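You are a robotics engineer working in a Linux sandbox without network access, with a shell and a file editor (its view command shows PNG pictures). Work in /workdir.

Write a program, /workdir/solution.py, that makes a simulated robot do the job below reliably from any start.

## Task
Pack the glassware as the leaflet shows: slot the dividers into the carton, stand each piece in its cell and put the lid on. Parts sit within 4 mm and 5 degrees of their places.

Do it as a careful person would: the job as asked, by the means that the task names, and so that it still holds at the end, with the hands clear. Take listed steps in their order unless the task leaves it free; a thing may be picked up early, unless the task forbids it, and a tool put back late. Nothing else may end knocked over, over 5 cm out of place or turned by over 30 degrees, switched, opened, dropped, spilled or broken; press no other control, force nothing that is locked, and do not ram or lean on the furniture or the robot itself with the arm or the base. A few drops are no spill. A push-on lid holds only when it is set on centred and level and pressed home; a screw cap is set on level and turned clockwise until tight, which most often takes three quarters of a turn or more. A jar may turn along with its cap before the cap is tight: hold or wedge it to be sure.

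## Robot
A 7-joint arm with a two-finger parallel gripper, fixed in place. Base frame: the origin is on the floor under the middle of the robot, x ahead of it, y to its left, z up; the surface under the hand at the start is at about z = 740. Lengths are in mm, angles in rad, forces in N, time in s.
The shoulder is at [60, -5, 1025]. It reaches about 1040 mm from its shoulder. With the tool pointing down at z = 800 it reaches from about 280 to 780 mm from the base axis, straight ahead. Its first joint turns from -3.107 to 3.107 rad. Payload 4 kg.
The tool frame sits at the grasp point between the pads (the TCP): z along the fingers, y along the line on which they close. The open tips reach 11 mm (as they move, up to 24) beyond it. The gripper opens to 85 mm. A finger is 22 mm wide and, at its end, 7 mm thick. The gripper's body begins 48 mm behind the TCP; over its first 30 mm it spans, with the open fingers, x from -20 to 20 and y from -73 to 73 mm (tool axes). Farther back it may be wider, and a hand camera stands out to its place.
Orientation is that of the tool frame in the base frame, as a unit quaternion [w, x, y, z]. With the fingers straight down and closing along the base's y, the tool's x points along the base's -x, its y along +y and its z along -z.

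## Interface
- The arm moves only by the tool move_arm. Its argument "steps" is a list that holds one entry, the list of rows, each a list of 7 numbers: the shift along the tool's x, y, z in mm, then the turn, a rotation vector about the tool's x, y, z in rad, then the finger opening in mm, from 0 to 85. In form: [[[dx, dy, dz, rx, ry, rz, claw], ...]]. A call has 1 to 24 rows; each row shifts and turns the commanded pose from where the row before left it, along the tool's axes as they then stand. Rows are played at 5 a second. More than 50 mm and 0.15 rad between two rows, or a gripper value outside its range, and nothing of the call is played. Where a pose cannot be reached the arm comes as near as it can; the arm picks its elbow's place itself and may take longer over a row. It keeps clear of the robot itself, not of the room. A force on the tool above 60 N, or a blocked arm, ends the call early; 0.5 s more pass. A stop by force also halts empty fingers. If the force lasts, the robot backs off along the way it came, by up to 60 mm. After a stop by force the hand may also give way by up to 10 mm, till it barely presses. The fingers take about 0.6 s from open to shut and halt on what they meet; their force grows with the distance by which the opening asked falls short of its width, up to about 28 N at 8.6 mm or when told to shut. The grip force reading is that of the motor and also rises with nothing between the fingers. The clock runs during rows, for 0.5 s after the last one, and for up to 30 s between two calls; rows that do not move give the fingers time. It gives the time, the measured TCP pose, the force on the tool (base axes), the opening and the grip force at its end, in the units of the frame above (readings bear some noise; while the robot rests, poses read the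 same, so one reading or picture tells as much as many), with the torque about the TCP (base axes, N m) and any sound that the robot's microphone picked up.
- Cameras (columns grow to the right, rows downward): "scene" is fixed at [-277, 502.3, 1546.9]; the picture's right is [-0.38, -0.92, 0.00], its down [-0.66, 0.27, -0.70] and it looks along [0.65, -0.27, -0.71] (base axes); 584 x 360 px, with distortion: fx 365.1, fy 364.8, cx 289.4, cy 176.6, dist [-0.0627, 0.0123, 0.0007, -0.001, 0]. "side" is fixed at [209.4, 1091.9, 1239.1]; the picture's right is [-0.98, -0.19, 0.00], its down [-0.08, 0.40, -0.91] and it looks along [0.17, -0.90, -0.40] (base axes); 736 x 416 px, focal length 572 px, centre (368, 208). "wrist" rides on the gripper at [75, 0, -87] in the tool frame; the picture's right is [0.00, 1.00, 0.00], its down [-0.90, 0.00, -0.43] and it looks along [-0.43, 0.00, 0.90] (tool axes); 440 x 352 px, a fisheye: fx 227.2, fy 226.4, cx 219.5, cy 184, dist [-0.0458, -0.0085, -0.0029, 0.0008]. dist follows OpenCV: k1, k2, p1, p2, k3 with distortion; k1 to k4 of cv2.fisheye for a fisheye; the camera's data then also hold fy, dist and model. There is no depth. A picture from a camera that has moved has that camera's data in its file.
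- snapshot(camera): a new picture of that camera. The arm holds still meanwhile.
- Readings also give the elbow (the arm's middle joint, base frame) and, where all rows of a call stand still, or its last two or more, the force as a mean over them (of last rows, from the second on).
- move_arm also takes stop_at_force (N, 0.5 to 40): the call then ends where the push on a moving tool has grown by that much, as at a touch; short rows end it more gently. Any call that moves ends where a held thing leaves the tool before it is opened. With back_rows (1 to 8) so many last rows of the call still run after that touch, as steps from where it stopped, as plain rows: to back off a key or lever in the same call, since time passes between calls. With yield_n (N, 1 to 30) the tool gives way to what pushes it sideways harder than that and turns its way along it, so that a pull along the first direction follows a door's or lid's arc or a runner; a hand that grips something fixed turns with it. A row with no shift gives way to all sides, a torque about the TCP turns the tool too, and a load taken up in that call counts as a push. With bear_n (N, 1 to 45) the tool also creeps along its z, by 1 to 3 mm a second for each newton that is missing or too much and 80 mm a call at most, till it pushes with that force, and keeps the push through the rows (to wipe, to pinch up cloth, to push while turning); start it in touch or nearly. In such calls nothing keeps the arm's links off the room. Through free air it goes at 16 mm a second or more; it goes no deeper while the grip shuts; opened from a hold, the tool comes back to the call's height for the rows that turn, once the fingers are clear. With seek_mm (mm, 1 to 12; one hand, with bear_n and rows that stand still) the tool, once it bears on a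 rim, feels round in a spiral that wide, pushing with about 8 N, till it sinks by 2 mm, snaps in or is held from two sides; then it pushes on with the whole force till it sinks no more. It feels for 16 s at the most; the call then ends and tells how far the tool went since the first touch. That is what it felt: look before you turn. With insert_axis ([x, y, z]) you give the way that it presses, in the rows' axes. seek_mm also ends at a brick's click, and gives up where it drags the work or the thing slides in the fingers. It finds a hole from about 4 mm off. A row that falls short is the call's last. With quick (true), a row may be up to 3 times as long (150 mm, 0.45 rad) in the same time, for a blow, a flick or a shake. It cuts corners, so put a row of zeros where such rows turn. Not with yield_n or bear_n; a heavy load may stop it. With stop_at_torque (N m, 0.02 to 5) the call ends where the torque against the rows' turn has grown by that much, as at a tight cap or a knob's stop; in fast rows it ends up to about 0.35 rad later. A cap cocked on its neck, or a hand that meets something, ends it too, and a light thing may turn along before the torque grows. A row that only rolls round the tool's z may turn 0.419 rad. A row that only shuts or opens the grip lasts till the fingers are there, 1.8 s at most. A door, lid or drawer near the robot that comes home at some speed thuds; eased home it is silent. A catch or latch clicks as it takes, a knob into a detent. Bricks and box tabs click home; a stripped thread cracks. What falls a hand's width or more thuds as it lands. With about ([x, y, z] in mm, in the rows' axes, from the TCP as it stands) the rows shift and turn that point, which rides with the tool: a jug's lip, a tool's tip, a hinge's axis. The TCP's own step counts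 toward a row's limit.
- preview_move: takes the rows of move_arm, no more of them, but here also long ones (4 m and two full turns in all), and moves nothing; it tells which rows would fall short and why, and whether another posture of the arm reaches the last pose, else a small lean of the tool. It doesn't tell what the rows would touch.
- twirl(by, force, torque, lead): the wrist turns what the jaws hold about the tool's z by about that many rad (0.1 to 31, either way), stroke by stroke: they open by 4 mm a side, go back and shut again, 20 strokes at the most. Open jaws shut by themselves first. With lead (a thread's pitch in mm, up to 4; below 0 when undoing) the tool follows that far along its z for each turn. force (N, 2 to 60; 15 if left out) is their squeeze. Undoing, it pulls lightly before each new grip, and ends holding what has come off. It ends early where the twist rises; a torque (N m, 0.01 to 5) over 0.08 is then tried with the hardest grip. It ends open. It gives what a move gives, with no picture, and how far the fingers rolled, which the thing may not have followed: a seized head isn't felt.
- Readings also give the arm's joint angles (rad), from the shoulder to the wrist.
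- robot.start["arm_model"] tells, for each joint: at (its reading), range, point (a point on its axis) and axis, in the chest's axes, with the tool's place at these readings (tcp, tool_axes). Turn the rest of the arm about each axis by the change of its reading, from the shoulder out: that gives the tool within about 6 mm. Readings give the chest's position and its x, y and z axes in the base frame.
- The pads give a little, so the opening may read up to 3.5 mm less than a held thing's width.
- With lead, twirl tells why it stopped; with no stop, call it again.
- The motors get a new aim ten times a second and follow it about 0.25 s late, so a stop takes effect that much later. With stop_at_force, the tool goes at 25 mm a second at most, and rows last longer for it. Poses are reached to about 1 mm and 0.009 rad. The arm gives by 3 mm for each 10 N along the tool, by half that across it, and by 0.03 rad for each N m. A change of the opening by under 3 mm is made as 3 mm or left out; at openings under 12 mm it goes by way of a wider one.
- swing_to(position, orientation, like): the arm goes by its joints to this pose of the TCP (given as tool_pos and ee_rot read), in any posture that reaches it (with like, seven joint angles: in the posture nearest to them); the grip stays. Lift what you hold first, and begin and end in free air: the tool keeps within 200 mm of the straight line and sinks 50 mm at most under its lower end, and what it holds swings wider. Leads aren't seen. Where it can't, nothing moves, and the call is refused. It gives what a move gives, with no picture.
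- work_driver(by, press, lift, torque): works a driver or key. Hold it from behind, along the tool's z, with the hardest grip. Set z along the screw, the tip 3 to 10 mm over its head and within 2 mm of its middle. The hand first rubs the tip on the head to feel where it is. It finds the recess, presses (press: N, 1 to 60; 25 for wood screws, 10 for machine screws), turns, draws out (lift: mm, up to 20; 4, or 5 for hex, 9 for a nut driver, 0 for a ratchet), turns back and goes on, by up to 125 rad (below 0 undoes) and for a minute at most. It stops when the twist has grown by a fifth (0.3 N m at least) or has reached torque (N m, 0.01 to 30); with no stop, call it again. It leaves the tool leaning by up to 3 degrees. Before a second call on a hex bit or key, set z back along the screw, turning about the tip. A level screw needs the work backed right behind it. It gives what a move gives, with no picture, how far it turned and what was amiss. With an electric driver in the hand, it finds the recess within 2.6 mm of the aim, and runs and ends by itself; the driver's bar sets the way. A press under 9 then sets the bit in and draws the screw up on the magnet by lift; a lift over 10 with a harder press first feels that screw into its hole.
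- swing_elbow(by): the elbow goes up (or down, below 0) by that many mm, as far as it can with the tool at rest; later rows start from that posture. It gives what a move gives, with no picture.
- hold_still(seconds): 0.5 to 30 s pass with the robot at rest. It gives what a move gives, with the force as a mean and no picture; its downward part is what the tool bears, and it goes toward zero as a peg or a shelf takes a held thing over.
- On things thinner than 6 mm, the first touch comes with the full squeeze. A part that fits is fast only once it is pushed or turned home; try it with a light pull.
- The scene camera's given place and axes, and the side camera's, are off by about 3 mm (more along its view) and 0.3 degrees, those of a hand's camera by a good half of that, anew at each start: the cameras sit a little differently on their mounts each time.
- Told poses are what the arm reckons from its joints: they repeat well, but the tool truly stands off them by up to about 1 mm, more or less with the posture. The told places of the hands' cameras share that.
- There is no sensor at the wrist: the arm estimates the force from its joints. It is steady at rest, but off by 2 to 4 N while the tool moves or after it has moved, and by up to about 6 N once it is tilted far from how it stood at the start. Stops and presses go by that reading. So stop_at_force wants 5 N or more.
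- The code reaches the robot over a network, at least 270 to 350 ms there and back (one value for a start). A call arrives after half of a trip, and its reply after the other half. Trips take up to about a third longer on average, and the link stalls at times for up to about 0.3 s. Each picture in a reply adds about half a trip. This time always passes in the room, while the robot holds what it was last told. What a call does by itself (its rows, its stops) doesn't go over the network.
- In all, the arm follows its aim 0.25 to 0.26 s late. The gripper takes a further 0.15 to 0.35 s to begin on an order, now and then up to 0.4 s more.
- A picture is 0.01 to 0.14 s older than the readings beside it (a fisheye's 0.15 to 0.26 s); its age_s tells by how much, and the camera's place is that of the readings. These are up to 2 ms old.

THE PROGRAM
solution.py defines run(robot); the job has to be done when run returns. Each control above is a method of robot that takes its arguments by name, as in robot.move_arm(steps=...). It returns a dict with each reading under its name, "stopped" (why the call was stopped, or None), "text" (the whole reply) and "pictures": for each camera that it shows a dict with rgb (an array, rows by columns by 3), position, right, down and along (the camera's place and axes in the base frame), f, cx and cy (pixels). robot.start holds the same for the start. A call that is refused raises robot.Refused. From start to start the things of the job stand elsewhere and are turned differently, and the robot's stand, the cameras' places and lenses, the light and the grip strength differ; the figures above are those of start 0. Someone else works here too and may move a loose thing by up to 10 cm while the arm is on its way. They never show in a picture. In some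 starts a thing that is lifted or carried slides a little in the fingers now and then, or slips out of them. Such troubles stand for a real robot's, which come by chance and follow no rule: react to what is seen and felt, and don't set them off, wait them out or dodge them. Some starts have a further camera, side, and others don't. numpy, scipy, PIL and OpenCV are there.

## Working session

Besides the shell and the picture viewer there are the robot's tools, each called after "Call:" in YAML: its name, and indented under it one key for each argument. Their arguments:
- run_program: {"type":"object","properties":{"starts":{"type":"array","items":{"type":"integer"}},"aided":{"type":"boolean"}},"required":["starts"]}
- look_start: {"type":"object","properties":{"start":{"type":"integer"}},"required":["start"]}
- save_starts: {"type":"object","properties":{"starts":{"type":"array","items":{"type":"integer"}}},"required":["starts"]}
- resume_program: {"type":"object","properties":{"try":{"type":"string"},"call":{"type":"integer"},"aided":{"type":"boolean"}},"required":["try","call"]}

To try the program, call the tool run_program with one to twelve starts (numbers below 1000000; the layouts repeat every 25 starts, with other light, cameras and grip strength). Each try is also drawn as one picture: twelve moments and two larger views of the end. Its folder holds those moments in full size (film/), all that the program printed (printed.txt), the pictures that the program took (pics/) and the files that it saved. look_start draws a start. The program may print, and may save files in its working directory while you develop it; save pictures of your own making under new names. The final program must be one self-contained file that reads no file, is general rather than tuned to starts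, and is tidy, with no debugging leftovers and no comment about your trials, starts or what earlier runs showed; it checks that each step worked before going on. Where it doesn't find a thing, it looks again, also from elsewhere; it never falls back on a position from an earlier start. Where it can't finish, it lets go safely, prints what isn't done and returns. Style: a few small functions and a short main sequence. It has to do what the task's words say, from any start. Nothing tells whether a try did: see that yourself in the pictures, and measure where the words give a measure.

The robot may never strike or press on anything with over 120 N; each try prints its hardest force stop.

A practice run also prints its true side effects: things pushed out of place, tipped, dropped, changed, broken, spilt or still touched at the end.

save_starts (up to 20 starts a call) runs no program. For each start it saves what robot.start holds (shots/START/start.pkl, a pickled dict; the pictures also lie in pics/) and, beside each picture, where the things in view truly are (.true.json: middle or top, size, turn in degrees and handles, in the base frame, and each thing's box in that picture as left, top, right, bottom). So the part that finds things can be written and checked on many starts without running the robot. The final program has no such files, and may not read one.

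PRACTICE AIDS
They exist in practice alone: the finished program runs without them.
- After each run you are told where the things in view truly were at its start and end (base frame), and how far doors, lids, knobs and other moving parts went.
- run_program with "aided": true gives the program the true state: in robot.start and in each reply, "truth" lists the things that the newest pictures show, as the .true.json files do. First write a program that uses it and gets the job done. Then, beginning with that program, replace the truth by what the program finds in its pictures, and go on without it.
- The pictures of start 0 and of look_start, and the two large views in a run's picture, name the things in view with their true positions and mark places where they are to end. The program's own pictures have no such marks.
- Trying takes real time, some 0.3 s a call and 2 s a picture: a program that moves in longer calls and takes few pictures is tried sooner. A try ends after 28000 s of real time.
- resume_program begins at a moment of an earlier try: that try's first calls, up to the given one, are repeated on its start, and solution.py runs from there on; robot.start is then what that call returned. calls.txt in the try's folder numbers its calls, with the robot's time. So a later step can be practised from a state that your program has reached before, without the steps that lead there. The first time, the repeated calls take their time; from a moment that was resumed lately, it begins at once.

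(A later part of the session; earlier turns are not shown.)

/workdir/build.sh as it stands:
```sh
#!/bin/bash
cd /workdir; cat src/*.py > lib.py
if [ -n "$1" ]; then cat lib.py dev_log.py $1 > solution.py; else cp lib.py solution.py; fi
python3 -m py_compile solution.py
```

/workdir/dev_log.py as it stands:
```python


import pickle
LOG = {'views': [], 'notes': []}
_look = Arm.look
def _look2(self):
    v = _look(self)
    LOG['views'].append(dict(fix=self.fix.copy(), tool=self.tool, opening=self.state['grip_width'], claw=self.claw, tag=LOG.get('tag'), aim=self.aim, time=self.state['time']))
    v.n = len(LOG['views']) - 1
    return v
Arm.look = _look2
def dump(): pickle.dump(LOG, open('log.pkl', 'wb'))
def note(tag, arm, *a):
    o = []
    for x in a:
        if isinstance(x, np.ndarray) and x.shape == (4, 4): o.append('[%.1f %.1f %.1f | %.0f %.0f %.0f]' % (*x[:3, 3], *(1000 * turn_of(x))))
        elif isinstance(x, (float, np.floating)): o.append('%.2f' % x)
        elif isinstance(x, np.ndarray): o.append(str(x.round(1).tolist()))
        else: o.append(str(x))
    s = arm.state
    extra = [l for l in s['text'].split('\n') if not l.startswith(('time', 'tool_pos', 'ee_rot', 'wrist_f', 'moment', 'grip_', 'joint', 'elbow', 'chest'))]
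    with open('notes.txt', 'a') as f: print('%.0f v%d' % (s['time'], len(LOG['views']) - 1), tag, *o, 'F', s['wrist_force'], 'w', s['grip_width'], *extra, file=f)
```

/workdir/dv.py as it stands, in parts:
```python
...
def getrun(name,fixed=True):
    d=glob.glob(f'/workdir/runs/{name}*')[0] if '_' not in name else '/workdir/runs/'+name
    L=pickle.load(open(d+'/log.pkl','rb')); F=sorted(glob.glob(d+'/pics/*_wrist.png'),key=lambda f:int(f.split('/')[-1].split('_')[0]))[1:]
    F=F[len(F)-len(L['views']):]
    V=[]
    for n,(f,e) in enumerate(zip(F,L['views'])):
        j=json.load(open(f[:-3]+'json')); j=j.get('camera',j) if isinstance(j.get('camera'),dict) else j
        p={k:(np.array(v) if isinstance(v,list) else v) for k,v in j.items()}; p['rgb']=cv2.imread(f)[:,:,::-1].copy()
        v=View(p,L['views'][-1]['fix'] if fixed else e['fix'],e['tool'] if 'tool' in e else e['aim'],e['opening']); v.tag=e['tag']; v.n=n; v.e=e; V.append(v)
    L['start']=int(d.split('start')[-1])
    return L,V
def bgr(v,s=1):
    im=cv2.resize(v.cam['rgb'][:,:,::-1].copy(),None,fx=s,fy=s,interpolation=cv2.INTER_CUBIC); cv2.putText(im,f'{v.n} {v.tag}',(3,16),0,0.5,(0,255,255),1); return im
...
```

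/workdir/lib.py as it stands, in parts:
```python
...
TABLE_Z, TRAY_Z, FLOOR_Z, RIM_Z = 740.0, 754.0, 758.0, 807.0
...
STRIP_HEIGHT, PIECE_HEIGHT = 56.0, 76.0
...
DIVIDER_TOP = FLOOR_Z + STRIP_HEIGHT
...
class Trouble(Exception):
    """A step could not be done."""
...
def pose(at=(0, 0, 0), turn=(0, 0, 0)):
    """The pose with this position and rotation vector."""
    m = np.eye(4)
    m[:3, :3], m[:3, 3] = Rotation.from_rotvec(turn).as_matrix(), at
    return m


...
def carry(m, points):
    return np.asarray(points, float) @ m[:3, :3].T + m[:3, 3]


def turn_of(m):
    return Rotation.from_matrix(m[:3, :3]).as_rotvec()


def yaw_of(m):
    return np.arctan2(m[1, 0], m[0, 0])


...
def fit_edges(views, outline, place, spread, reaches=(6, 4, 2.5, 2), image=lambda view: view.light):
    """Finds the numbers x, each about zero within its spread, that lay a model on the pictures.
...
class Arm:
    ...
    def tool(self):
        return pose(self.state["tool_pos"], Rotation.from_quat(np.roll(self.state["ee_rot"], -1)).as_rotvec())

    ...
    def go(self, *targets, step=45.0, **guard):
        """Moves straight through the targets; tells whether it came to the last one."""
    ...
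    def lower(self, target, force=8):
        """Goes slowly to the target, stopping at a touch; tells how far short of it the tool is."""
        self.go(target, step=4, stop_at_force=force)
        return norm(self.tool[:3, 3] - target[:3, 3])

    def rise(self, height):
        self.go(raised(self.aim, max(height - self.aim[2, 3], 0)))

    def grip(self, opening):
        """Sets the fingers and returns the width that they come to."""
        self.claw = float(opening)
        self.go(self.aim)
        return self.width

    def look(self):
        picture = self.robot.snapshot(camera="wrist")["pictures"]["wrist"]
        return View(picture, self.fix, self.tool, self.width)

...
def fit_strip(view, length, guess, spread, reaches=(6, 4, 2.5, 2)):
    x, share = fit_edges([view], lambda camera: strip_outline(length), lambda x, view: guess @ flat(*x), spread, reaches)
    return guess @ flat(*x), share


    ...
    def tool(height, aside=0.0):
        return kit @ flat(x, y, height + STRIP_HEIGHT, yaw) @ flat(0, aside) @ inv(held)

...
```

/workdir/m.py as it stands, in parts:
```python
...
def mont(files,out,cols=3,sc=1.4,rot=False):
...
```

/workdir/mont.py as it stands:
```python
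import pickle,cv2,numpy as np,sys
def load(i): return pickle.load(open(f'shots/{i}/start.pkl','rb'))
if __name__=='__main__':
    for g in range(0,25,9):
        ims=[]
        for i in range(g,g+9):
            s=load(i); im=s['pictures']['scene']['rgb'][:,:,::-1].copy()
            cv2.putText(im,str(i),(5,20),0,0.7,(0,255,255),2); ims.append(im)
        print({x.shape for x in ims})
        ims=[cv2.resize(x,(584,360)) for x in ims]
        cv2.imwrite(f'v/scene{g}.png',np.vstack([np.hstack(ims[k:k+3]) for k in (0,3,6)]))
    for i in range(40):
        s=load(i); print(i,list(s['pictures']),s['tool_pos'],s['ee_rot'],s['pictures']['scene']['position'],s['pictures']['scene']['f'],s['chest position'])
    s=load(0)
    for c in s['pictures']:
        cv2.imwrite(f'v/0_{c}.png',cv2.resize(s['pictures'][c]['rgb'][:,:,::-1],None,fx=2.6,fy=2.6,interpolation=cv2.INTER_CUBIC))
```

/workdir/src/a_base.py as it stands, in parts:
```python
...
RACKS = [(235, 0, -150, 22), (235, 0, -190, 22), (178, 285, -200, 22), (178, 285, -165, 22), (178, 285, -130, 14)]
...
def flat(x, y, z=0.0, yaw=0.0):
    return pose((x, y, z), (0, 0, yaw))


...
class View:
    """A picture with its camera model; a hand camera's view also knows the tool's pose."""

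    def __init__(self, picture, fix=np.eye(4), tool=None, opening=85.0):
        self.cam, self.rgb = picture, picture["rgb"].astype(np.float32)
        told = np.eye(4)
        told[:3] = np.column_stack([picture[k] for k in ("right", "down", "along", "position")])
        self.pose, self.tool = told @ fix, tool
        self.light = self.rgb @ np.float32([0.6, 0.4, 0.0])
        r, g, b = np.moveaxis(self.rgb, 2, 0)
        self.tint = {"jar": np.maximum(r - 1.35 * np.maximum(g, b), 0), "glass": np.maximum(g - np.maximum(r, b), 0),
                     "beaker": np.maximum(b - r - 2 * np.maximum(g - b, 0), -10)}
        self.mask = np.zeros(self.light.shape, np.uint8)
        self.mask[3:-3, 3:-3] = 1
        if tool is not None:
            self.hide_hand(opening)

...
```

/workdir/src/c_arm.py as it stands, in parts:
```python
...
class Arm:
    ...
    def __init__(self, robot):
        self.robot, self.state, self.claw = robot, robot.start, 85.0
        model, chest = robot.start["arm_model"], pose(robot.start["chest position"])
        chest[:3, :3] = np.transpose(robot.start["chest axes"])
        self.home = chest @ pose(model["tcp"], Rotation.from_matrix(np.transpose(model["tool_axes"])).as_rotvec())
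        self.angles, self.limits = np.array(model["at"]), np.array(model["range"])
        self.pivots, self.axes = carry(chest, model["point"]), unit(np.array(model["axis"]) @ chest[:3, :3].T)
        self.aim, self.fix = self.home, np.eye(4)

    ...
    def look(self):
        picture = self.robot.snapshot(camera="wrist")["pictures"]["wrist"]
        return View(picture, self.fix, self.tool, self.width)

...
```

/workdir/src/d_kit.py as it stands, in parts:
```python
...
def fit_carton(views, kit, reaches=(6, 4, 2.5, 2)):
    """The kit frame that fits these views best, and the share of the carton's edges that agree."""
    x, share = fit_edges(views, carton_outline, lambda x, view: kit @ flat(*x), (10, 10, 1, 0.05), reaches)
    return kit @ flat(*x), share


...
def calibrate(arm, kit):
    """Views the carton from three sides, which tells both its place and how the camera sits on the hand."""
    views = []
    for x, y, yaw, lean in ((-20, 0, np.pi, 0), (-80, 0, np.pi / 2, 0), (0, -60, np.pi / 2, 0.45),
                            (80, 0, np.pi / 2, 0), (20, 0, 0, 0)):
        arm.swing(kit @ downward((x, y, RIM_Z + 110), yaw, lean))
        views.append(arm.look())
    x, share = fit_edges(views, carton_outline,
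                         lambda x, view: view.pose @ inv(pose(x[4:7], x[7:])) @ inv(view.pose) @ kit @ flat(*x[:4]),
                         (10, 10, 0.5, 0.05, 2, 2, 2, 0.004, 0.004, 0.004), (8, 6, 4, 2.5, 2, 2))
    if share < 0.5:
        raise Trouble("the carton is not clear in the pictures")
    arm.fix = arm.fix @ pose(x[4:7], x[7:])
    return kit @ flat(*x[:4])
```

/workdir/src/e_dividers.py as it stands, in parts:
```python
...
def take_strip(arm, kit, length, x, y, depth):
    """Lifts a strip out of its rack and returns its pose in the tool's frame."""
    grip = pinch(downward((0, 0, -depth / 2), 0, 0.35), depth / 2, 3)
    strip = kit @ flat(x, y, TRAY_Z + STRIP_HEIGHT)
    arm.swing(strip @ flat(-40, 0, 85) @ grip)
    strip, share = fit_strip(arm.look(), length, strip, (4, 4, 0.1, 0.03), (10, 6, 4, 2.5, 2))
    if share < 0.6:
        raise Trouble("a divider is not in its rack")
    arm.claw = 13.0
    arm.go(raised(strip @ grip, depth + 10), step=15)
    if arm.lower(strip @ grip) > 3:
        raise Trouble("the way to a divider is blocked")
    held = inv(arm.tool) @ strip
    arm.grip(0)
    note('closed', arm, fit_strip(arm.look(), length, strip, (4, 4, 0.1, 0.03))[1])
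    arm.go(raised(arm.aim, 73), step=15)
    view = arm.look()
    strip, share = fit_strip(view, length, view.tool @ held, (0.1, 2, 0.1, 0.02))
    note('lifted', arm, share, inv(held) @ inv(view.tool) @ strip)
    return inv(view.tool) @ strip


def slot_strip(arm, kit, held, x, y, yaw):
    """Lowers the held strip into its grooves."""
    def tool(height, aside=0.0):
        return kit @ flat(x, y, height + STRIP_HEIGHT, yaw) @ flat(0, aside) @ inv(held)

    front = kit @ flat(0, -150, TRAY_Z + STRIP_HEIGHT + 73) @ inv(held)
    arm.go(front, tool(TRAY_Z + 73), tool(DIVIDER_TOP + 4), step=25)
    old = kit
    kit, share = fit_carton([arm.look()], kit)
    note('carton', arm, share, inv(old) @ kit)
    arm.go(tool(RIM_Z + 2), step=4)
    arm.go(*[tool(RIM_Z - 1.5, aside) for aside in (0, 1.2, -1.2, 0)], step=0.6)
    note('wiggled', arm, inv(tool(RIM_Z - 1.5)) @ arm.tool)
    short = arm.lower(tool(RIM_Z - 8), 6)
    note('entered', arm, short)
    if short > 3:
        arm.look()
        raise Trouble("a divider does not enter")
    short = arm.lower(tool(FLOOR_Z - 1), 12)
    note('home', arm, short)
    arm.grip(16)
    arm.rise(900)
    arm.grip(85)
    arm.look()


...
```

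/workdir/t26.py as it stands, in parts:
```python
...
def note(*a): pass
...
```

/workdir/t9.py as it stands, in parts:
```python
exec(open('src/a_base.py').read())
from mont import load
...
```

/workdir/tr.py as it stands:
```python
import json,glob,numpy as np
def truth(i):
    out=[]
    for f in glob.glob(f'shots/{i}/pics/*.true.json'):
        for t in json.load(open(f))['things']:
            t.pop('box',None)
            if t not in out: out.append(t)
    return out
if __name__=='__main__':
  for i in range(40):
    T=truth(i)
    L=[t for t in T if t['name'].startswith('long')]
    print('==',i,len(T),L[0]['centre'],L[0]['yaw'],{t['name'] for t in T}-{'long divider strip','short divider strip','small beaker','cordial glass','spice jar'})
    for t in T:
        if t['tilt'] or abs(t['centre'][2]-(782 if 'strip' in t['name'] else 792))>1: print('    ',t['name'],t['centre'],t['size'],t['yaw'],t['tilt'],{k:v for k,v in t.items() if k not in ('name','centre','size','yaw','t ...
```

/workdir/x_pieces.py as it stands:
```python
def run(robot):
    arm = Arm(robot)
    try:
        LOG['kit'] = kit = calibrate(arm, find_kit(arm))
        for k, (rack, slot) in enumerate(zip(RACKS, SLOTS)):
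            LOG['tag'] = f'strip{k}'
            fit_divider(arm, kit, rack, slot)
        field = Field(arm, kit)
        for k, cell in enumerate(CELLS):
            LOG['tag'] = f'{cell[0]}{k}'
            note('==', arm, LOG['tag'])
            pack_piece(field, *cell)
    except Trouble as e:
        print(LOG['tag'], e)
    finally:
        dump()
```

Call:
run_program:
  starts: [102,113,123,112]

```text
start 102: the program ran to its end; ended at 130 s after 63 calls; force stops 0; side effects: cells short0 is still touched; picture: runs/012_start102/film.png
truly, at the start (base frame, mm): long divider strip middle [495.0, 184.0, 782.0], turned -45.0 degrees; long divider strip middle [523.0, 212.0, 782.0], turned -45.0 degrees; short divider strip middle [689.0, -25.0, 782.0], turned -45.0 degrees; short divider strip middle [714.0, 0.0, 782.0], turned -45.0 degrees; short divider strip middle [739.0, 25.0, 782.0], turned -45.0 degrees; small beaker middle [362.0, 298.0, 792.0], turned 80.0 degrees; small beaker middle [412.0, 393.0, 792.0], turned 121.0 degrees; small beaker middle [481.0, 445.0, 792.0], turned -45.0 degrees; small beaker middle [552.0, 495.0, 792.0], turned -99.0 degrees; cordial glass middle [243.0, 450.0, 792.0], turned 137.0 degrees; cordial glass middle [368.0, 445.0, 792.0], turned -45.0 degrees; cordial glass middle [429.0, 485.0, 792.0], turned -152.0 degrees; cordial glass middle [512.0, 583.0, 792.0], turned 48.0 degrees; spice jar middle [226.0, 530.0, 792.0], turned -104.0 degrees; spice jar middle [311.0, 502.0, 792.0], turned -45.0 degrees; spice jar middle [342.0, 588.0, 792.0], turned -5.0 degrees
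truly, at the end (base frame, mm): long divider strip middle [609.0, 298.0, 786.0], turned -45.0 degrees; long divider strip middle [649.0, 339.0, 786.0], turned -45.0 degrees; short divider strip middle [631.0, 321.0, 833.0], turned 45.0 degrees; short divider strip middle [714.0, 0.0, 782.0], turned -45.0 degrees; short divider strip middle [739.0, 25.0, 782.0], turned -45.0 degrees; small beaker middle [362.0, 298.0, 792.0], turned 80.0 degrees; small beaker middle [412.0, 393.0, 792.0], turned 121.0 degrees; small beaker middle [481.0, 445.0, 792.0], turned -45.0 degrees; small beaker middle [552.0, 495.0, 792.0], turned -99.0 degrees; cordial glass middle [243.0, 450.0, 792.0], turned 137.0 degrees; cordial glass middle [368.0, 445.0, 792.0], turned -45.0 degrees; cordial glass middle [429.0, 485.0, 792.0], turned -152.0 degrees; cordial glass middle [512.0, 583.0, 792.0], turned 49.0 degrees; spice jar middle [226.0, 530.0, 792.0], turned -104.0 degrees; spice jar middle [311.0, 502.0, 792.0], turned -45.0 degrees; spice jar middle [342.0, 588.0, 792.0], turned -5.0 degrees
strip2 a divider does not enter

start 113: the program ran to its end; ended at 130 s after 63 calls; force stops 0; side effects: cells short0 is still touched; cells short0 does not stay where it was left; picture: runs/012_start113/film.png
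truly, at the start (base frame, mm): long divider strip middle [530.0, 7.0, 782.0], turned -45.0 degrees; long divider strip middle [559.0, 35.0, 782.0], turned -45.0 degrees; short divider strip middle [725.0, -202.0, 782.0], turned -45.0 degrees; short divider strip middle [750.0, -177.0, 782.0], turned -45.0 degrees; short divider strip middle [774.0, -152.0, 782.0], turned -45.0 degrees; small beaker middle [420.0, 134.0, 792.0], turned -133.0 degrees; small beaker middle [473.0, 200.0, 792.0], turned -153.0 degrees; small beaker middle [516.0, 269.0, 792.0], turned -45.0 degrees; small beaker middle [573.0, 325.0, 792.0], turned -45.0 degrees; cordial glass middle [231.0, 311.0, 792.0], turned -167.0 degrees; cordial glass middle [411.0, 255.0, 792.0], turned 59.0 degrees; cordial glass middle [460.0, 325.0, 792.0], turned -45.0 degrees; cordial glass middle [539.0, 385.0, 792.0], turned -150.0 degrees; spice jar middle [314.0, 508.0, 762.0], turned -133.0 degrees; spice jar middle [346.0, 325.0, 792.0], turned -45.0 degrees; spice jar middle [411.0, 361.0, 792.0], turned 140.0 degrees
truly, at the end (base frame, mm): long divider strip middle [645.0, 120.0, 786.0], turned -45.0 degrees; long divider strip middle [684.0, 160.0, 786.0], turned -45.0 degrees; short divider strip middle [663.0, 142.0, 831.0], turned 44.0 degrees; short divider strip middle [750.0, -177.0, 782.0], turned -45.0 degrees; short divider strip middle [774.0, -152.0, 782.0], turned -45.0 degrees; small beaker middle [420.0, 134.0, 792.0], turned -133.0 degrees; small beaker middle [473.0, 200.0, 792.0], turned -153.0 degrees; small beaker middle [516.0, 269.0, 792.0], turned -45.0 degrees; small beaker middle [573.0, 325.0, 792.0], turned -45.0 degrees; cordial glass middle [231.0, 311.0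, 792.0], turned -167.0 degrees; cordial glass middle [411.0, 255.0, 792.0], turned 59.0 degrees; cordial glass middle [460.0, 325.0, 792.0], turned -45.0 degrees; cordial glass middle [539.0, 385.0, 792.0], turned -150.0 degrees; spice jar middle [314.0, 508.0, 762.0], turned -133.0 degrees; spice jar middle [346.0, 325.0, 792.0], turned -45.0 degrees; spice jar middle [411.0, 361.0, 792.0], turned 140.0 degrees
strip2 a divider does not enter

start 123: the program ran to its end; ended at 127 s after 63 calls; force stops 0; side effects: cells short0 is still touched; picture: runs/012_start123/film.png
truly, at the start (base frame, mm): long divider strip middle [530.0, 78.0, 782.0], turned -45.0 degrees; long divider strip middle [559.0, 106.0, 782.0], turned -45.0 degrees; short divider strip middle [725.0, -131.0, 782.0], turned -45.0 degrees; short divider strip middle [750.0, -106.0, 782.0], turned -45.0 degrees; short divider strip middle [774.0, -81.0, 782.0], turned -45.0 degrees; small beaker middle [419.0, 197.0, 792.0], turned 13.0 degrees; small beaker middle [460.0, 283.0, 792.0], turned -45.0 degrees; small beaker middle [516.0, 339.0, 792.0], turned -45.0 degrees; small beaker middle [573.0, 396.0, 792.0], turned -45.0 degrees; cordial glass middle [276.0, 557.0, 761.0], turned -144.0 degrees; cordial glass middle [344.0, 387.0, 792.0], turned -10.0 degrees; cordial glass middle [442.0, 391.0, 792.0], turned -40.0 degrees; cordial glass middle [591.0, 568.0, 762.0], turned 135.0 degrees; spice jar middle [340.0, 615.0, 762.0], turned 46.0 degrees; spice jar middle [506.0, 443.0, 792.0], turned -152.0 degrees; spice jar middle [403.0, 453.0, 792.0], turned -45.0 degrees
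truly, at the end (base frame, mm): long divider strip middle [644.0, 192.0, 786.0], turned -45.0 degrees; long divider strip middle [684.0, 233.0, 786.0], turned -45.0 degrees; short divider strip middle [662.0, 212.0, 835.0], turned 45.0 degrees; short divider strip middle [749.0, -106.0, 782.0], turned -45.0 degrees; short divider strip middle [774.0, -81.0, 782.0], turned -45.0 degrees; small beaker middle [419.0, 197.0, 792.0], turned 13.0 degrees; small beaker middle [460.0, 283.0, 792.0], turned -45.0 degrees; small beaker middle [516.0, 339.0, 792.0], turned -45.0 degrees; small beaker middle [573.0, 396.0, 792.0], turned -45.0 degrees; cordial glass middle [276.0, 557.0, 761.0], turned -144.0 degrees; cordial glass middle [344.0, 387.0, 792.0], turned -10.0 degrees; cordial glass middle [442.0, 391.0, 792.0], turned -40.0 degrees; cordial glass middle [591.0, 568.0, 762.0], turned 135.0 degrees; spice jar middle [340.0, 615.0, 762.0], turned 46.0 degrees; spice jar middle [506.0, 443.0, 792.0], turned -152.0 degrees; spice jar middle [403.0, 453.0, 792.0], turned -45.0 degrees
strip2 a divider does not enter

start 112: the program ran to its end; ended at 130 s after 63 calls; force stops 0; side effects: cells short0 is still touched; picture: runs/012_start112/film.png
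truly, at the start (base frame, mm): long divider strip middle [320.0, 330.0, 782.0], turned 0.0 degrees; long divider strip middle [320.0, 370.0, 782.0], turned 0.0 degrees; short divider strip middle [605.0, 320.0, 782.0], turned 0.0 degrees; short divider strip middle [605.0, 355.0, 782.0], turned 0.0 degrees; short divider strip middle [605.0, 390.0, 782.0], turned 0.0 degrees; small beaker middle [125.0, 345.0, 792.0], turned 0.0 degrees; small beaker middle [125.0, 425.0, 792.0], turned 0.0 degrees; small beaker middle [125.0, 505.0, 792.0], turned 0.0 degrees; small beaker middle [125.0, 575.0, 792.0], turned -143.0 degrees; cordial glass middle [-200.0, 588.0, 762.0], turned -96.0 degrees; cordial glass middle [45.0, 425.0, 792.0], turned 0.0 degrees; cordial glass middle [-58.0, 578.0, 792.0], turned -32.0 degrees; cordial glass middle [52.0, 570.0, 792.0], turned -162.0 degrees; spice jar middle [-116.0, 437.0, 792.0], turned -148.0 degrees; spice jar middle [-35.0, 425.0, 792.0], turned 0.0 degrees; spice jar middle [16.0, 499.0, 792.0], turned -75.0 degrees
truly, at the end (base frame, mm): long divider strip middle [320.0, 490.0, 786.0], turned 0.0 degrees; long divider strip middle [320.0, 547.0, 786.0], turned 0.0 degrees; short divider strip middle [323.0, 518.0, 836.0], turned 90.0 degrees; short divider strip middle [605.0, 355.0, 782.0], turned 0.0 degrees; short divider strip middle [605.0, 390.0, 782.0], turned 0.0 degrees; small beaker middle [125.0, 345.0, 792.0], turned 0.0 degrees; small beaker middle [125.0, 425.0, 792.0], turned 0.0 degrees; small beaker middle [125.0, 505.0, 792.0], turned 0.0 degrees; small beaker middle [125.0, 575.0, 792.0], turned -143.0 degrees; cordial glass middle [-200.0, 588.0, 762.0], turned -96.0 degrees; cordial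 glass middle [45.0, 425.0, 792.0], turned 0.0 degrees; cordial glass middle [-58.0, 578.0, 792.0], turned -32.0 degrees; cordial glass middle [52.0, 570.0, 792.0], turned -162.0 degrees; spice jar middle [-116.0, 437.0, 792.0], turned -148.0 degrees; spice jar middle [-35.0, 425.0, 792.0], turned 0.0 degrees; spice jar middle [16.0, 499.0, 792.0], turned -75.0 degrees
strip2 a divider does not enter
```

```bash
cd /workdir && for s in 102 113 123 112; do tail -n 5 runs/012_start$s/notes.txt | cut -c1-120; echo; done; python3 - <<'E'
exec(open('/workdir/dv.py').read().split("if __name__")[0])
ims=[]
for r in ('012_start112','012_start123'):
    L,V=getrun(r); ims+=[bgr(V[i]) for i in (-4,-2,-1)]
m.mont(ims,'v/a.png',3,1.2)
E
```

```text
112 v17 closed 1.00 F [-1.2, -0.4, -0.2] w 2.9 mean force: [-0.98, -0.42, 0.37]
114 v18 lifted 1.00 [0.0 0.6 0.0 | -0 0 -2] F [-2.7, -0.9, -1.0] w 2.9
122 v19 carton 0.57 [0.3 0.1 0.3 | 0 0 -0] F [-0.4, -2.9, 0.2] w 2.9
128 v19 wiggled [-0.2 -0.3 0.6 | -3 1 2] F [-2.0, -3.7, 2.8] w 2.9
129 v19 entered 5.78 F [-1.3, -3.4, 2.2] w 2.9 stopped in row 2: the force on the tool changed by as much as was asked; 

112 v17 closed 1.00 F [0.1, 0.8, -0.4] w 2.7 mean force: [-0.07, 0.75, -0.44]
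115 v18 lifted 1.00 [-0.1 -1.3 -0.0 | -0 -0 -1] F [-1.1, -0.1, -1.3] w 2.7
122 v19 carton 0.69 [0.4 -1.4 -0.1 | 0 0 -2] F [-0.9, -1.2, -0.4] w 2.7
128 v19 wiggled [0.3 0.4 -1.4 | -0 -3 4] F [-2.1, -1.0, 2.2] w 2.7
129 v19 entered 3.88 F [0.1, 0.5, 3.9] w 3.1

110 v17 closed 1.00 F [1.4, 0.8, 0.3] w 2.8 mean force: [0.67, 0.46, 0.06]
112 v18 lifted 0.90 [-0.0 -1.7 -0.0 | -0 0 -1] F [1.5, 1.1, -1.8] w 2.8
119 v19 carton 0.57 [0.2 -0.8 0.3 | 0 0 -3] F [0.8, -0.2, 1.9] w 2.8
125 v19 wiggled [0.3 0.2 -1.3 | 0 -6 -1] F [-0.3, 0.8, 5.5] w 2.8
126 v19 entered 7.34 F [-0.4, -0.5, 1.4] w 2.8 stopped in row 2: the force on the tool changed by as much as was asked; 

112 v17 closed 1.00 F [-1.3, -2.7, -2.5] w 2.8 mean force: [-1.76, -2.35, -2.49]
115 v18 lifted 0.95 [-0.0 1.0 -0.0 | 0 -0 -2] F [-0.9, 1.4, -3.0] w 2.8
122 v19 carton 0.74 [-0.5 -0.7 0.2 | 0 0 1] F [-1.3, 0.0, -0.7] w 2.8
128 v19 wiggled [0.3 0.5 -1.5 | 2 -2 -3] F [-2.3, -1.7, 2.1] w 2.8
129 v19 entered 8.01 F [-1.7, -1.7, 0.6] w 2.8 stopped in row 2: the force on the tool changed by as much as was asked; 
```

View /workdir/v/a.png

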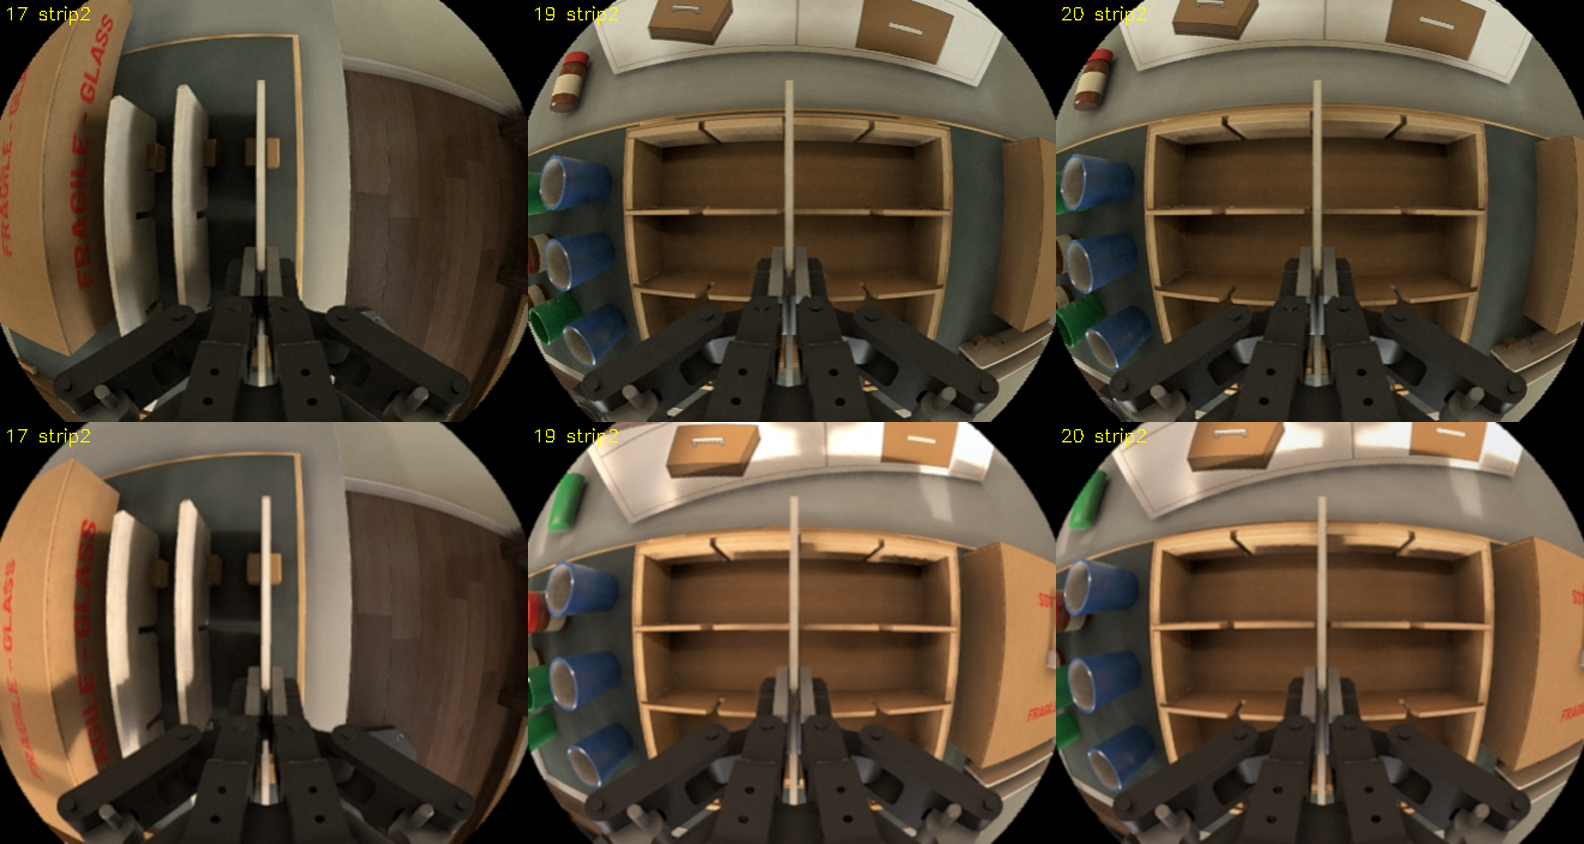

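```bash
cd /workdir && cat > t27.py <<'E'
exec(open('/workdir/dv.py').read().split("if __name__")[0])
def s(x): return '[%.1f %.1f %.1f | %.0f %.0f %.0f]' % (*x[:3, 3], *(1000 * turn_of(x)))
for r in ('012_start112','012_start123'):
    L,V=getrun(r); print(r,s(V[-1].e['fix']))
    for v in V[:8]+V[-5:]:
        told=v.pose@inv(V[-1].e['fix']); M=inv(v.tool)@told
        d=told[:3,3]-carry(v.tool,(75,0,-87))
        print('  ',v.n,s(M),'base-frame diff',d.round(1),'tool',v.tool[:3,3].round(0),'yaw %.0f'%np.degrees(yaw_of(v.tool)))
E
python3 t27.py
```

```text
012_start112 [1.5 -0.8 0.6 | -1 -0 -0]
   0 [76.8 0.8 -85.9 | -351 -350 1543] base-frame diff [ 1.5  1.3 -1.1] tool [ 312.  520. 1077.] yaw 64
   1 [73.6 1.3 -86.2 | -349 -349 1543] base-frame diff [ 1.4  1.3 -0.8] tool [300. 522. 916.] yaw 180
   2 [76.4 1.5 -85.8 | -350 -350 1543] base-frame diff [ 1.6  1.4 -1.2] tool [240. 522. 917.] yaw 90
   3 [75.9 1.3 -85.1 | -352 -349 1544] base-frame diff [ 1.3  1.6 -1.4] tool [320. 462. 916.] yaw 90
   4 [75.7 1.7 -85.5 | -350 -349 1544] base-frame diff [ 1.7  0.7 -1.5] tool [400. 523. 917.] yaw 90
   5 [76.4 -1.3 -85.7 | -351 -348 1544] base-frame diff [ 1.4  1.3 -1.2] tool [340. 522. 916.] yaw -0
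   6 [75.9 -1.4 -85.5 | -354 -347 1544] base-frame diff [ 1.4  1.4 -1.1] tool [277. 371. 894.] yaw -0
   7 [76.2 -1.4 -85.5 | -350 -347 1544] base-frame diff [ 1.6  1.3 -1. ] tool [317. 371. 810.] yaw -0
   16 [75.8 -1.2 -85.6 | -350 -347 1544] base-frame diff [ 1.2  1.2 -1. ] tool [562. 320. 895.] yaw 0
   17 [75.6 -1.1 -85.6 | -350 -347 1542] base-frame diff [ 1.1  1.1 -1.1] tool [603. 321. 809.] yaw -0
   18 [75.5 -1.4 -85.2 | -349 -346 1543] base-frame diff [ 1.1  1.4 -1.5] tool [602. 322. 883.] yaw -0
   19 [75.6 1.2 -85.5 | -349 -349 1544] base-frame diff [ 1.2  1.  -1.2] tool [323. 516. 872.] yaw 90
   20 [75.8 1.2 -85.5 | -351 -350 1544] base-frame diff [ 1.2  1.2 -1.1] tool [323. 516. 862.] yaw 90
012_start123 [0.2 0.7 -0.2 | 2 -3 -1]
   0 [73.6 -0.3 -86.3 | -349 -347 1543] base-frame diff [-1.4 -0.1 -0.8] tool [ 638.  207. 1075.] yaw 20
   1 [76.0 -1.5 -85.5 | -351 -350 1543] base-frame diff [-1.8 -0.3 -1.5] tool [650. 225. 917.] yaw 135
   2 [73.7 -0.9 -86.2 | -348 -347 1544] base-frame diff [-1.6 -0.3 -0.8] tool [608. 268. 916.] yaw 45
   3 [73.7 -0.7 -86.5 | -350 -349 1541] base-frame diff [-1.2 -0.1 -1.1] tool [621. 169. 916.] yaw 45
   4 [73.4 -0.7 -86.0 | -348 -346 1544] base-frame diff [-1.6 -0.7 -1. ] tool [721. 154. 916.] yaw 45
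   5 [74.2 1.3 -85.9 | -347 -348 1544] base-frame diff [-1.5 -0.3 -1.1] tool [679. 196. 916.] yaw -45
   6 [73.9 1.2 -86.0 | -348 -348 1543] base-frame diff [-1.3 -0.3 -1.3] tool [526. 137. 896.] yaw -45
   7 [74.0 1.2 -86.2 | -347 -350 1542] base-frame diff [-1.4 -0.4 -1.1] tool [555. 108. 811.] yaw -45
   16 [74.0 1.5 -86.6 | -346 -348 1543] base-frame diff [-1.6 -0.5 -0.7] tool [ 692. -100.  895.] yaw -45
   17 [73.6 1.1 -86.5 | -346 -348 1542] base-frame diff [-1.6 -0.  -1. ] tool [ 720. -127.  810.] yaw -45
   18 [73.9 1.3 -86.0 | -346 -349 1542] base-frame diff [-1.4 -0.4 -1.3] tool [ 720. -128.  884.] yaw -45
   19 [73.2 -0.9 -86.5 | -352 -349 1541] base-frame diff [-1.7 -0.5 -1.1] tool [659. 210. 873.] yaw 45
   20 [73.3 -0.5 -86.4 | -348 -347 1542] base-frame diff [-1.3 -0.7 -1.1] tool [658. 208. 862.] yaw 45
```

```bash
cd /workdir && python3 - <<'E'
def sub(f,a,b):
    s=open(f).read(); assert a in s,(f,a); open(f,'w').write(s.replace(a,b))
sub('src/a_base.py','def __init__(self, picture, fix=np.eye(4), tool=None, opening=85.0):','def __init__(self, picture, tool=None, mount=None, opening=85.0):')
sub('src/a_base.py','self.pose, self.tool = told @ fix, tool','self.pose, self.tool = told if tool is None else tool @ mount, tool')
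sub('src/c_arm.py','self.aim, self.fix = self.home, np.eye(4)','self.aim, self.mount = self.home, inv(self.home) @ View(robot.start["pictures"]["wrist"]).pose')
sub('src/c_arm.py','self.fix, self.tool, self.width','self.tool, self.mount, self.width')
sub('src/d_kit.py','arm.fix = arm.fix @','arm.mount = arm.mount @')
sub('src/d_kit.py','(10, 10, 0.5, 0.05, 2, 2, 2, 0.004, 0.004, 0.004)','(10, 10, 0.5, 0.05, 3, 3, 3, 0.005, 0.005, 0.005)')
sub('dev_log.py','fix=self.fix.copy(), ','mount=self.mount, ')
sub('dv.py',"v=View(p,L['views'][-1]['fix'] if fixed else e['fix'],e['tool'] if 'tool' in e else e['aim'],e['opening'])",
"""if 'fix' in e:
            P=View(p).pose@L['views'][-1]['fix']; T=e.get('tool',e['aim']); v=View(p,T,inv(T)@P,e['opening'])
        else: v=View(p,e['tool'],L['views'][-1]['mount'] if fixed else e['mount'],e['opening'])
        pass""")
E
./build.sh x_pieces.py; cat > t28.py <<'E'
exec(open('/workdir/dv.py').read().split("if __name__")[0])
def s(x): return '[%.1f %.1f %.1f | %.0f %.0f %.0f]' % (*x[:3, 3], *(1000 * turn_of(x)))
for r in ('012_start112','012_start123','012_start113','012_start102'):
    L,V=getrun(r); kit=L['kit']
    M=inv(V[0].tool)@View(V[0].cam).pose
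    W=[View(v.cam,v.tool,M,v.e['opening']) for v in V]
    x, share = fit_edges(W[1:6], carton_outline,lambda x, view: view.pose @ inv(pose(x[4:7], x[7:])) @ inv(view.pose) @ kit @ flat(*x[:4]),(10, 10, 0.5, 0.05, 3,3,3, 0.005, 0.005, 0.005), (8, 6, 4, 2.5, 2, 2))
    M=M@pose(x[4:7],x[7:]); kit=kit@flat(*x[:4]); print(r,s(M),s(kit),'%.2f'%share)
    W=[View(v.cam,v.tool,M,v.e['opening']) for v in V]
    for k in range(3):
        b=6+5*k; length,x,y,_=RACKS[k]; st=kit@flat(x,y,810)
        s0,sh=fit_strip(W[b],length,st,(4,4,.1,.03),(10,6,4,2.5,2)); held=inv(W[b+1].tool)@s0
        h,sh=fit_strip(W[b+3],length,W[b+3].tool@held,(2,2,.1,.03)); k2,sh2=fit_carton([W[b+3]],kit)
        print('  rack',s(inv(st)@s0),'inhand y %.1f'%(inv(W[b+3].tool)@h)[1,3],s(inv(W[b+3].tool@held)@h),'carton',s(inv(kit)@k2),'%.2f'%sh2)
E
python3 t28.py
```

```text
012_start112 [75.7 1.2 -85.2 | -352 -349 1540] [320.5 520.1 -1.1 | 0 0 -1] 0.92
  rack [0.2 0.3 -0.0 | 0 0 1] inhand y 0.4 [-0.5 0.1 0.0 | 0 -0 -2] carton [0.2 -0.1 0.7 | 0 0 0] 0.85
  rack [-0.4 0.1 -0.0 | 0 0 -1] inhand y 0.4 [-0.3 0.3 0.0 | -0 0 4] carton [-0.3 -1.3 -0.3 | 0 0 -2] 0.74
  rack [0.3 -0.0 -0.0 | 0 0 0] inhand y 0.4 [0.3 0.3 0.0 | -0 0 -2] carton [-0.0 -0.6 0.2 | 0 0 1] 0.73
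012_start123 [74.4 -0.1 -87.6 | -345 -349 1544] [664.9 212.1 0.8 | 0 0 -787] 0.92
  rack [1.2 0.0 -0.0 | 0 0 1] inhand y 0.3 [-2.2 -1.1 -0.0 | -0 0 -2] carton [-0.1 -0.2 -0.1 | 0 0 -0] 0.87
  rack [-0.1 0.1 -0.0 | 0 0 1] inhand y 0.4 [-0.7 -1.0 0.0 | -0 -0 1] carton [-0.3 -0.4 -0.1 | 0 0 1] 0.75
  rack [0.2 0.7 -0.0 | 0 0 1] inhand y 0.3 [-0.7 -1.3 0.0 | 0 -0 -2] carton [-0.1 -0.1 0.1 | 0 0 -5] 0.57
012_start113 [77.9 0.8 -87.3 | -351 -349 1539] [664.1 140.8 0.3 | 0 0 -787] 0.96
  rack [-0.3 -0.1 -0.0 | 0 0 -0] inhand y 0.3 [-0.2 -0.8 0.0 | -0 -0 4] carton [0.1 -0.2 0.4 | 0 0 0] 0.86
  rack [-0.5 -0.3 -0.0 | 0 0 -1] inhand y 0.4 [0.4 -0.8 0.0 | 0 -0 6] carton [0.3 -1.0 -0.6 | 0 0 0] 0.76
  rack [0.2 0.4 -0.0 | 0 0 -1] inhand y 0.3 [-0.5 -0.9 0.0 | -0 0 -1] carton [0.3 -1.0 0.3 | 0 0 -3] 0.69
012_start102 [74.4 -0.8 -87.1 | -355 -353 1541] [629.1 318.4 0.5 | 0 0 -786] 0.97
  rack [0.8 -0.1 -0.0 | 0 0 1] inhand y 0.2 [-1.0 0.2 0.0 | 0 0 -1] carton [0.2 0.0 0.4 | 0 0 3] 0.84
  rack [0.1 0.1 -0.0 | 0 0 -1] inhand y 0.2 [-0.3 -0.0 0.0 | 0 0 1] carton [0.1 -0.8 -0.5 | 0 0 -1] 0.74
  rack [0.4 -0.0 -0.0 | 0 0 1] inhand y 0.1 [-0.2 0.5 0.0 | -0 -0 -3] carton [0.1 0.2 -0.3 | 0 0 1] 0.57
```

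```bash
cd /workdir && python3 - <<'E'
s=open('src/e_dividers.py').read()
a=s.index('def slot_strip')
s=s[:a]+'''def slot_strip(arm, kit, length, held, x, y, yaw):
    """Lowers the held strip into its grooves, feeling for them from side to side."""
    def tool(height, along=0.0, aside=0.0):
        return kit @ flat(x, y, height + STRIP_HEIGHT, yaw) @ flat(along, aside) @ inv(held)

    arm.go(kit @ flat(0, -150, TRAY_Z + STRIP_HEIGHT + 73) @ inv(held), tool(TRAY_Z + 73), step=25)
    for along, sweep in ((0, 1.2), (1.2, 1.8), (-1.2, 1.8), (0, 2.5)):
        arm.go(tool(DIVIDER_TOP + 4), step=10)
        view, old = arm.look(), kit
        kit, share = fit_carton([view], kit)
        strip, sh = fit_strip(view, length, view.tool @ held, (3, 1, 0.1, 0.01))
        note('carton', arm, share, inv(old) @ kit, sh, inv(view.tool @ held) @ strip)
        arm.go(tool(RIM_Z + 2, along), step=4)
        arm.go(*[tool(RIM_Z - 1.5, along, aside) for aside in (0, sweep, -sweep, 0)], step=0.6)
        short = arm.lower(tool(RIM_Z - 8, along), 6)
        note('entered', arm, short)
        if short < 3:
            break
    else:
        raise Trouble("a divider does not enter")
    short = arm.lower(tool(FLOOR_Z - 1.5), 12)
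    note('home', arm, short)
    arm.grip(16)
    arm.rise(900)
    arm.grip(85)
    arm.look()


def fit_divider(arm, kit, rack, slot):
    slot_strip(arm, kit, rack[0], take_strip(arm, kit, *rack), *slot)
'''
s=s.replace("""    note('closed', arm, fit_strip(arm.look(), length, strip, (4, 4, 0.1, 0.03))[1])\n""","")
open('src/e_dividers.py','w').write(s)
E
./build.sh x_pieces.py
```

```text
(no output)
```

Call:
run_program:
  starts: [113,123,112]

```text
start 113: the program ran to its end; ended at 184 s after 88 calls; force stops 0; side effects: cells lid is still touched; picture: runs/013_start113/film.png
truly, at the start (base frame, mm): long divider strip middle [530.0, 7.0, 782.0], turned -45.0 degrees; long divider strip middle [559.0, 35.0, 782.0], turned -45.0 degrees; short divider strip middle [725.0, -202.0, 782.0], turned -45.0 degrees; short divider strip middle [750.0, -177.0, 782.0], turned -45.0 degrees; short divider strip middle [774.0, -152.0, 782.0], turned -45.0 degrees; small beaker middle [420.0, 134.0, 792.0], turned -133.0 degrees; small beaker middle [473.0, 200.0, 792.0], turned -153.0 degrees; small beaker middle [516.0, 269.0, 792.0], turned -45.0 degrees; small beaker middle [573.0, 325.0, 792.0], turned -45.0 degrees; cordial glass middle [231.0, 311.0, 792.0], turned -167.0 degrees; cordial glass middle [411.0, 255.0, 792.0], turned 59.0 degrees; cordial glass middle [460.0, 325.0, 792.0], turned -45.0 degrees; cordial glass middle [539.0, 385.0, 792.0], turned -150.0 degrees; spice jar middle [314.0, 508.0, 762.0], turned -133.0 degrees; spice jar middle [346.0, 325.0, 792.0], turned -45.0 degrees; spice jar middle [411.0, 361.0, 792.0], turned 140.0 degrees
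truly, at the end (base frame, mm): long divider strip middle [645.0, 121.0, 786.0], turned -45.0 degrees; long divider strip middle [685.0, 161.0, 786.0], turned -45.0 degrees; short divider strip middle [665.0, 141.0, 786.0], turned 45.0 degrees; short divider strip middle [624.0, 181.0, 786.0], turned 45.0 degrees; short divider strip middle [774.0, -152.0, 782.0], turned -45.0 degrees; small beaker middle [420.0, 134.0, 792.0], turned -133.0 degrees; small beaker middle [473.0, 200.0, 792.0], turned -153.0 degrees; small beaker middle [516.0, 269.0, 792.0], turned -45.0 degrees; small beaker middle [573.0, 325.0, 792.0], turned -45.0 degrees; cordial glass middle [231.0, 311.0, 792.0], turned -167.0 degrees; cordial glass middle [411.0, 255.0, 792.0], turned 59.0 degrees; cordial glass middle [460.0, 325.0, 792.0], turned -45.0 degrees; cordial glass middle [539.0, 385.0, 792.0], turned -150.0 degrees; spice jar middle [314.0, 508.0, 762.0], turned -133.0 degrees; spice jar middle [346.0, 325.0, 792.0], turned -45.0 degrees; spice jar middle [411.0, 361.0, 792.0], turned 140.0 degrees
strip4 the way to a divider is blocked

start 123: the program ran to its end; ended at 262 s after 136 calls; force stops 0; side effects: cells jar2 is still touched; picture: runs/013_start123/film.png
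truly, at the start (base frame, mm): long divider strip middle [530.0, 78.0, 782.0], turned -45.0 degrees; long divider strip middle [559.0, 106.0, 782.0], turned -45.0 degrees; short divider strip middle [725.0, -131.0, 782.0], turned -45.0 degrees; short divider strip middle [750.0, -106.0, 782.0], turned -45.0 degrees; short divider strip middle [774.0, -81.0, 782.0], turned -45.0 degrees; small beaker middle [419.0, 197.0, 792.0], turned 13.0 degrees; small beaker middle [460.0, 283.0, 792.0], turned -45.0 degrees; small beaker middle [516.0, 339.0, 792.0], turned -45.0 degrees; small beaker middle [573.0, 396.0, 792.0], turned -45.0 degrees; cordial glass middle [276.0, 557.0, 761.0], turned -144.0 degrees; cordial glass middle [344.0, 387.0, 792.0], turned -10.0 degrees; cordial glass middle [442.0, 391.0, 792.0], turned -40.0 degrees; cordial glass middle [591.0, 568.0, 762.0], turned 135.0 degrees; spice jar middle [340.0, 615.0, 762.0], turned 46.0 degrees; spice jar middle [506.0, 443.0, 792.0], turned -152.0 degrees; spice jar middle [403.0, 453.0, 792.0], turned -45.0 degrees
truly, at the end (base frame, mm): long divider strip middle [643.0, 192.0, 786.0], turned -45.0 degrees; long divider strip middle [683.0, 232.0, 786.0], turned -45.0 degrees; short divider strip middle [663.0, 212.0, 786.0], turned 45.0 degrees; short divider strip middle [623.0, 252.0, 786.0], turned 45.0 degrees; short divider strip middle [704.0, 172.0, 786.0], turned 45.0 degrees; small beaker middle [419.0, 197.0, 792.0], turned 13.0 degrees; small beaker middle [460.0, 283.0, 792.0], turned -45.0 degrees; small beaker middle [516.0, 339.0, 792.0], turned -45.0 degrees; small beaker middle [573.0, 396.0, 792.0], turned -45.0 degrees; cordial glass middle [276.0, 557.0, 761.0], turned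 -144.0 degrees; cordial glass middle [344.0, 387.0, 792.0], turned -10.0 degrees; cordial glass middle [442.0, 391.0, 792.0], turned -40.0 degrees; cordial glass middle [591.0, 568.0, 762.0], turned 135.0 degrees; spice jar middle [340.0, 615.0, 762.0], turned 46.0 degrees; spice jar middle [724.0, 151.0, 796.0], turned 163.0 degrees; spice jar middle [684.0, 193.0, 796.0], turned -100.0 degrees
jar1 a jar does not go down

start 112: the program ran to its end; ended at 768 s after 405 calls; force stops 0; side effects: none; picture: runs/013_start112/film.png
truly, at the start (base frame, mm): long divider strip middle [320.0, 330.0, 782.0], turned 0.0 degrees; long divider strip middle [320.0, 370.0, 782.0], turned 0.0 degrees; short divider strip middle [605.0, 320.0, 782.0], turned 0.0 degrees; short divider strip middle [605.0, 355.0, 782.0], turned 0.0 degrees; short divider strip middle [605.0, 390.0, 782.0], turned 0.0 degrees; small beaker middle [125.0, 345.0, 792.0], turned 0.0 degrees; small beaker middle [125.0, 425.0, 792.0], turned 0.0 degrees; small beaker middle [125.0, 505.0, 792.0], turned 0.0 degrees; small beaker middle [125.0, 575.0, 792.0], turned -143.0 degrees; cordial glass middle [-200.0, 588.0, 762.0], turned -96.0 degrees; cordial glass middle [45.0, 425.0, 792.0], turned 0.0 degrees; cordial glass middle [-58.0, 578.0, 792.0], turned -32.0 degrees; cordial glass middle [52.0, 570.0, 792.0], turned -162.0 degrees; spice jar middle [-116.0, 437.0, 792.0], turned -148.0 degrees; spice jar middle [-35.0, 425.0, 792.0], turned 0.0 degrees; spice jar middle [16.0, 499.0, 792.0], turned -75.0 degrees
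truly, at the end (base frame, mm): long divider strip middle [320.0, 492.0, 786.0], turned 0.0 degrees; long divider strip middle [320.0, 549.0, 786.0], turned 0.0 degrees; short divider strip middle [320.0, 521.0, 786.0], turned 90.0 degrees; short divider strip middle [263.0, 521.0, 786.0], turned 90.0 degrees; short divider strip middle [377.0, 520.0, 786.0], turned 90.0 degrees; small beaker middle [234.0, 462.0, 796.0], turned -30.0 degrees; small beaker middle [405.0, 463.0, 796.0], turned -30.0 degrees; small beaker middle [234.0, 577.0, 796.0], turned -45.0 degrees; small beaker middle [405.0, 576.0, 796.0], turned 173.0 degrees; cordial glass middle [292.0, 463.0, 796.0], turned -133.0 degrees; cordial glass middle [348.0, 462.0, 796.0], turned -45.0 degrees; cordial glass middle [291.0, 576.0, 796.0], turned -92.0 degrees; cordial glass middle [348.0, 577.0, 796.0], turned 153.0 degrees; spice jar middle [291.0, 519.0, 796.0], turned 152.0 degrees; spice jar middle [348.0, 519.0, 796.0], turned -60.0 degrees; spice jar middle [404.0, 519.0, 796.0], turned -120.0 degrees
```

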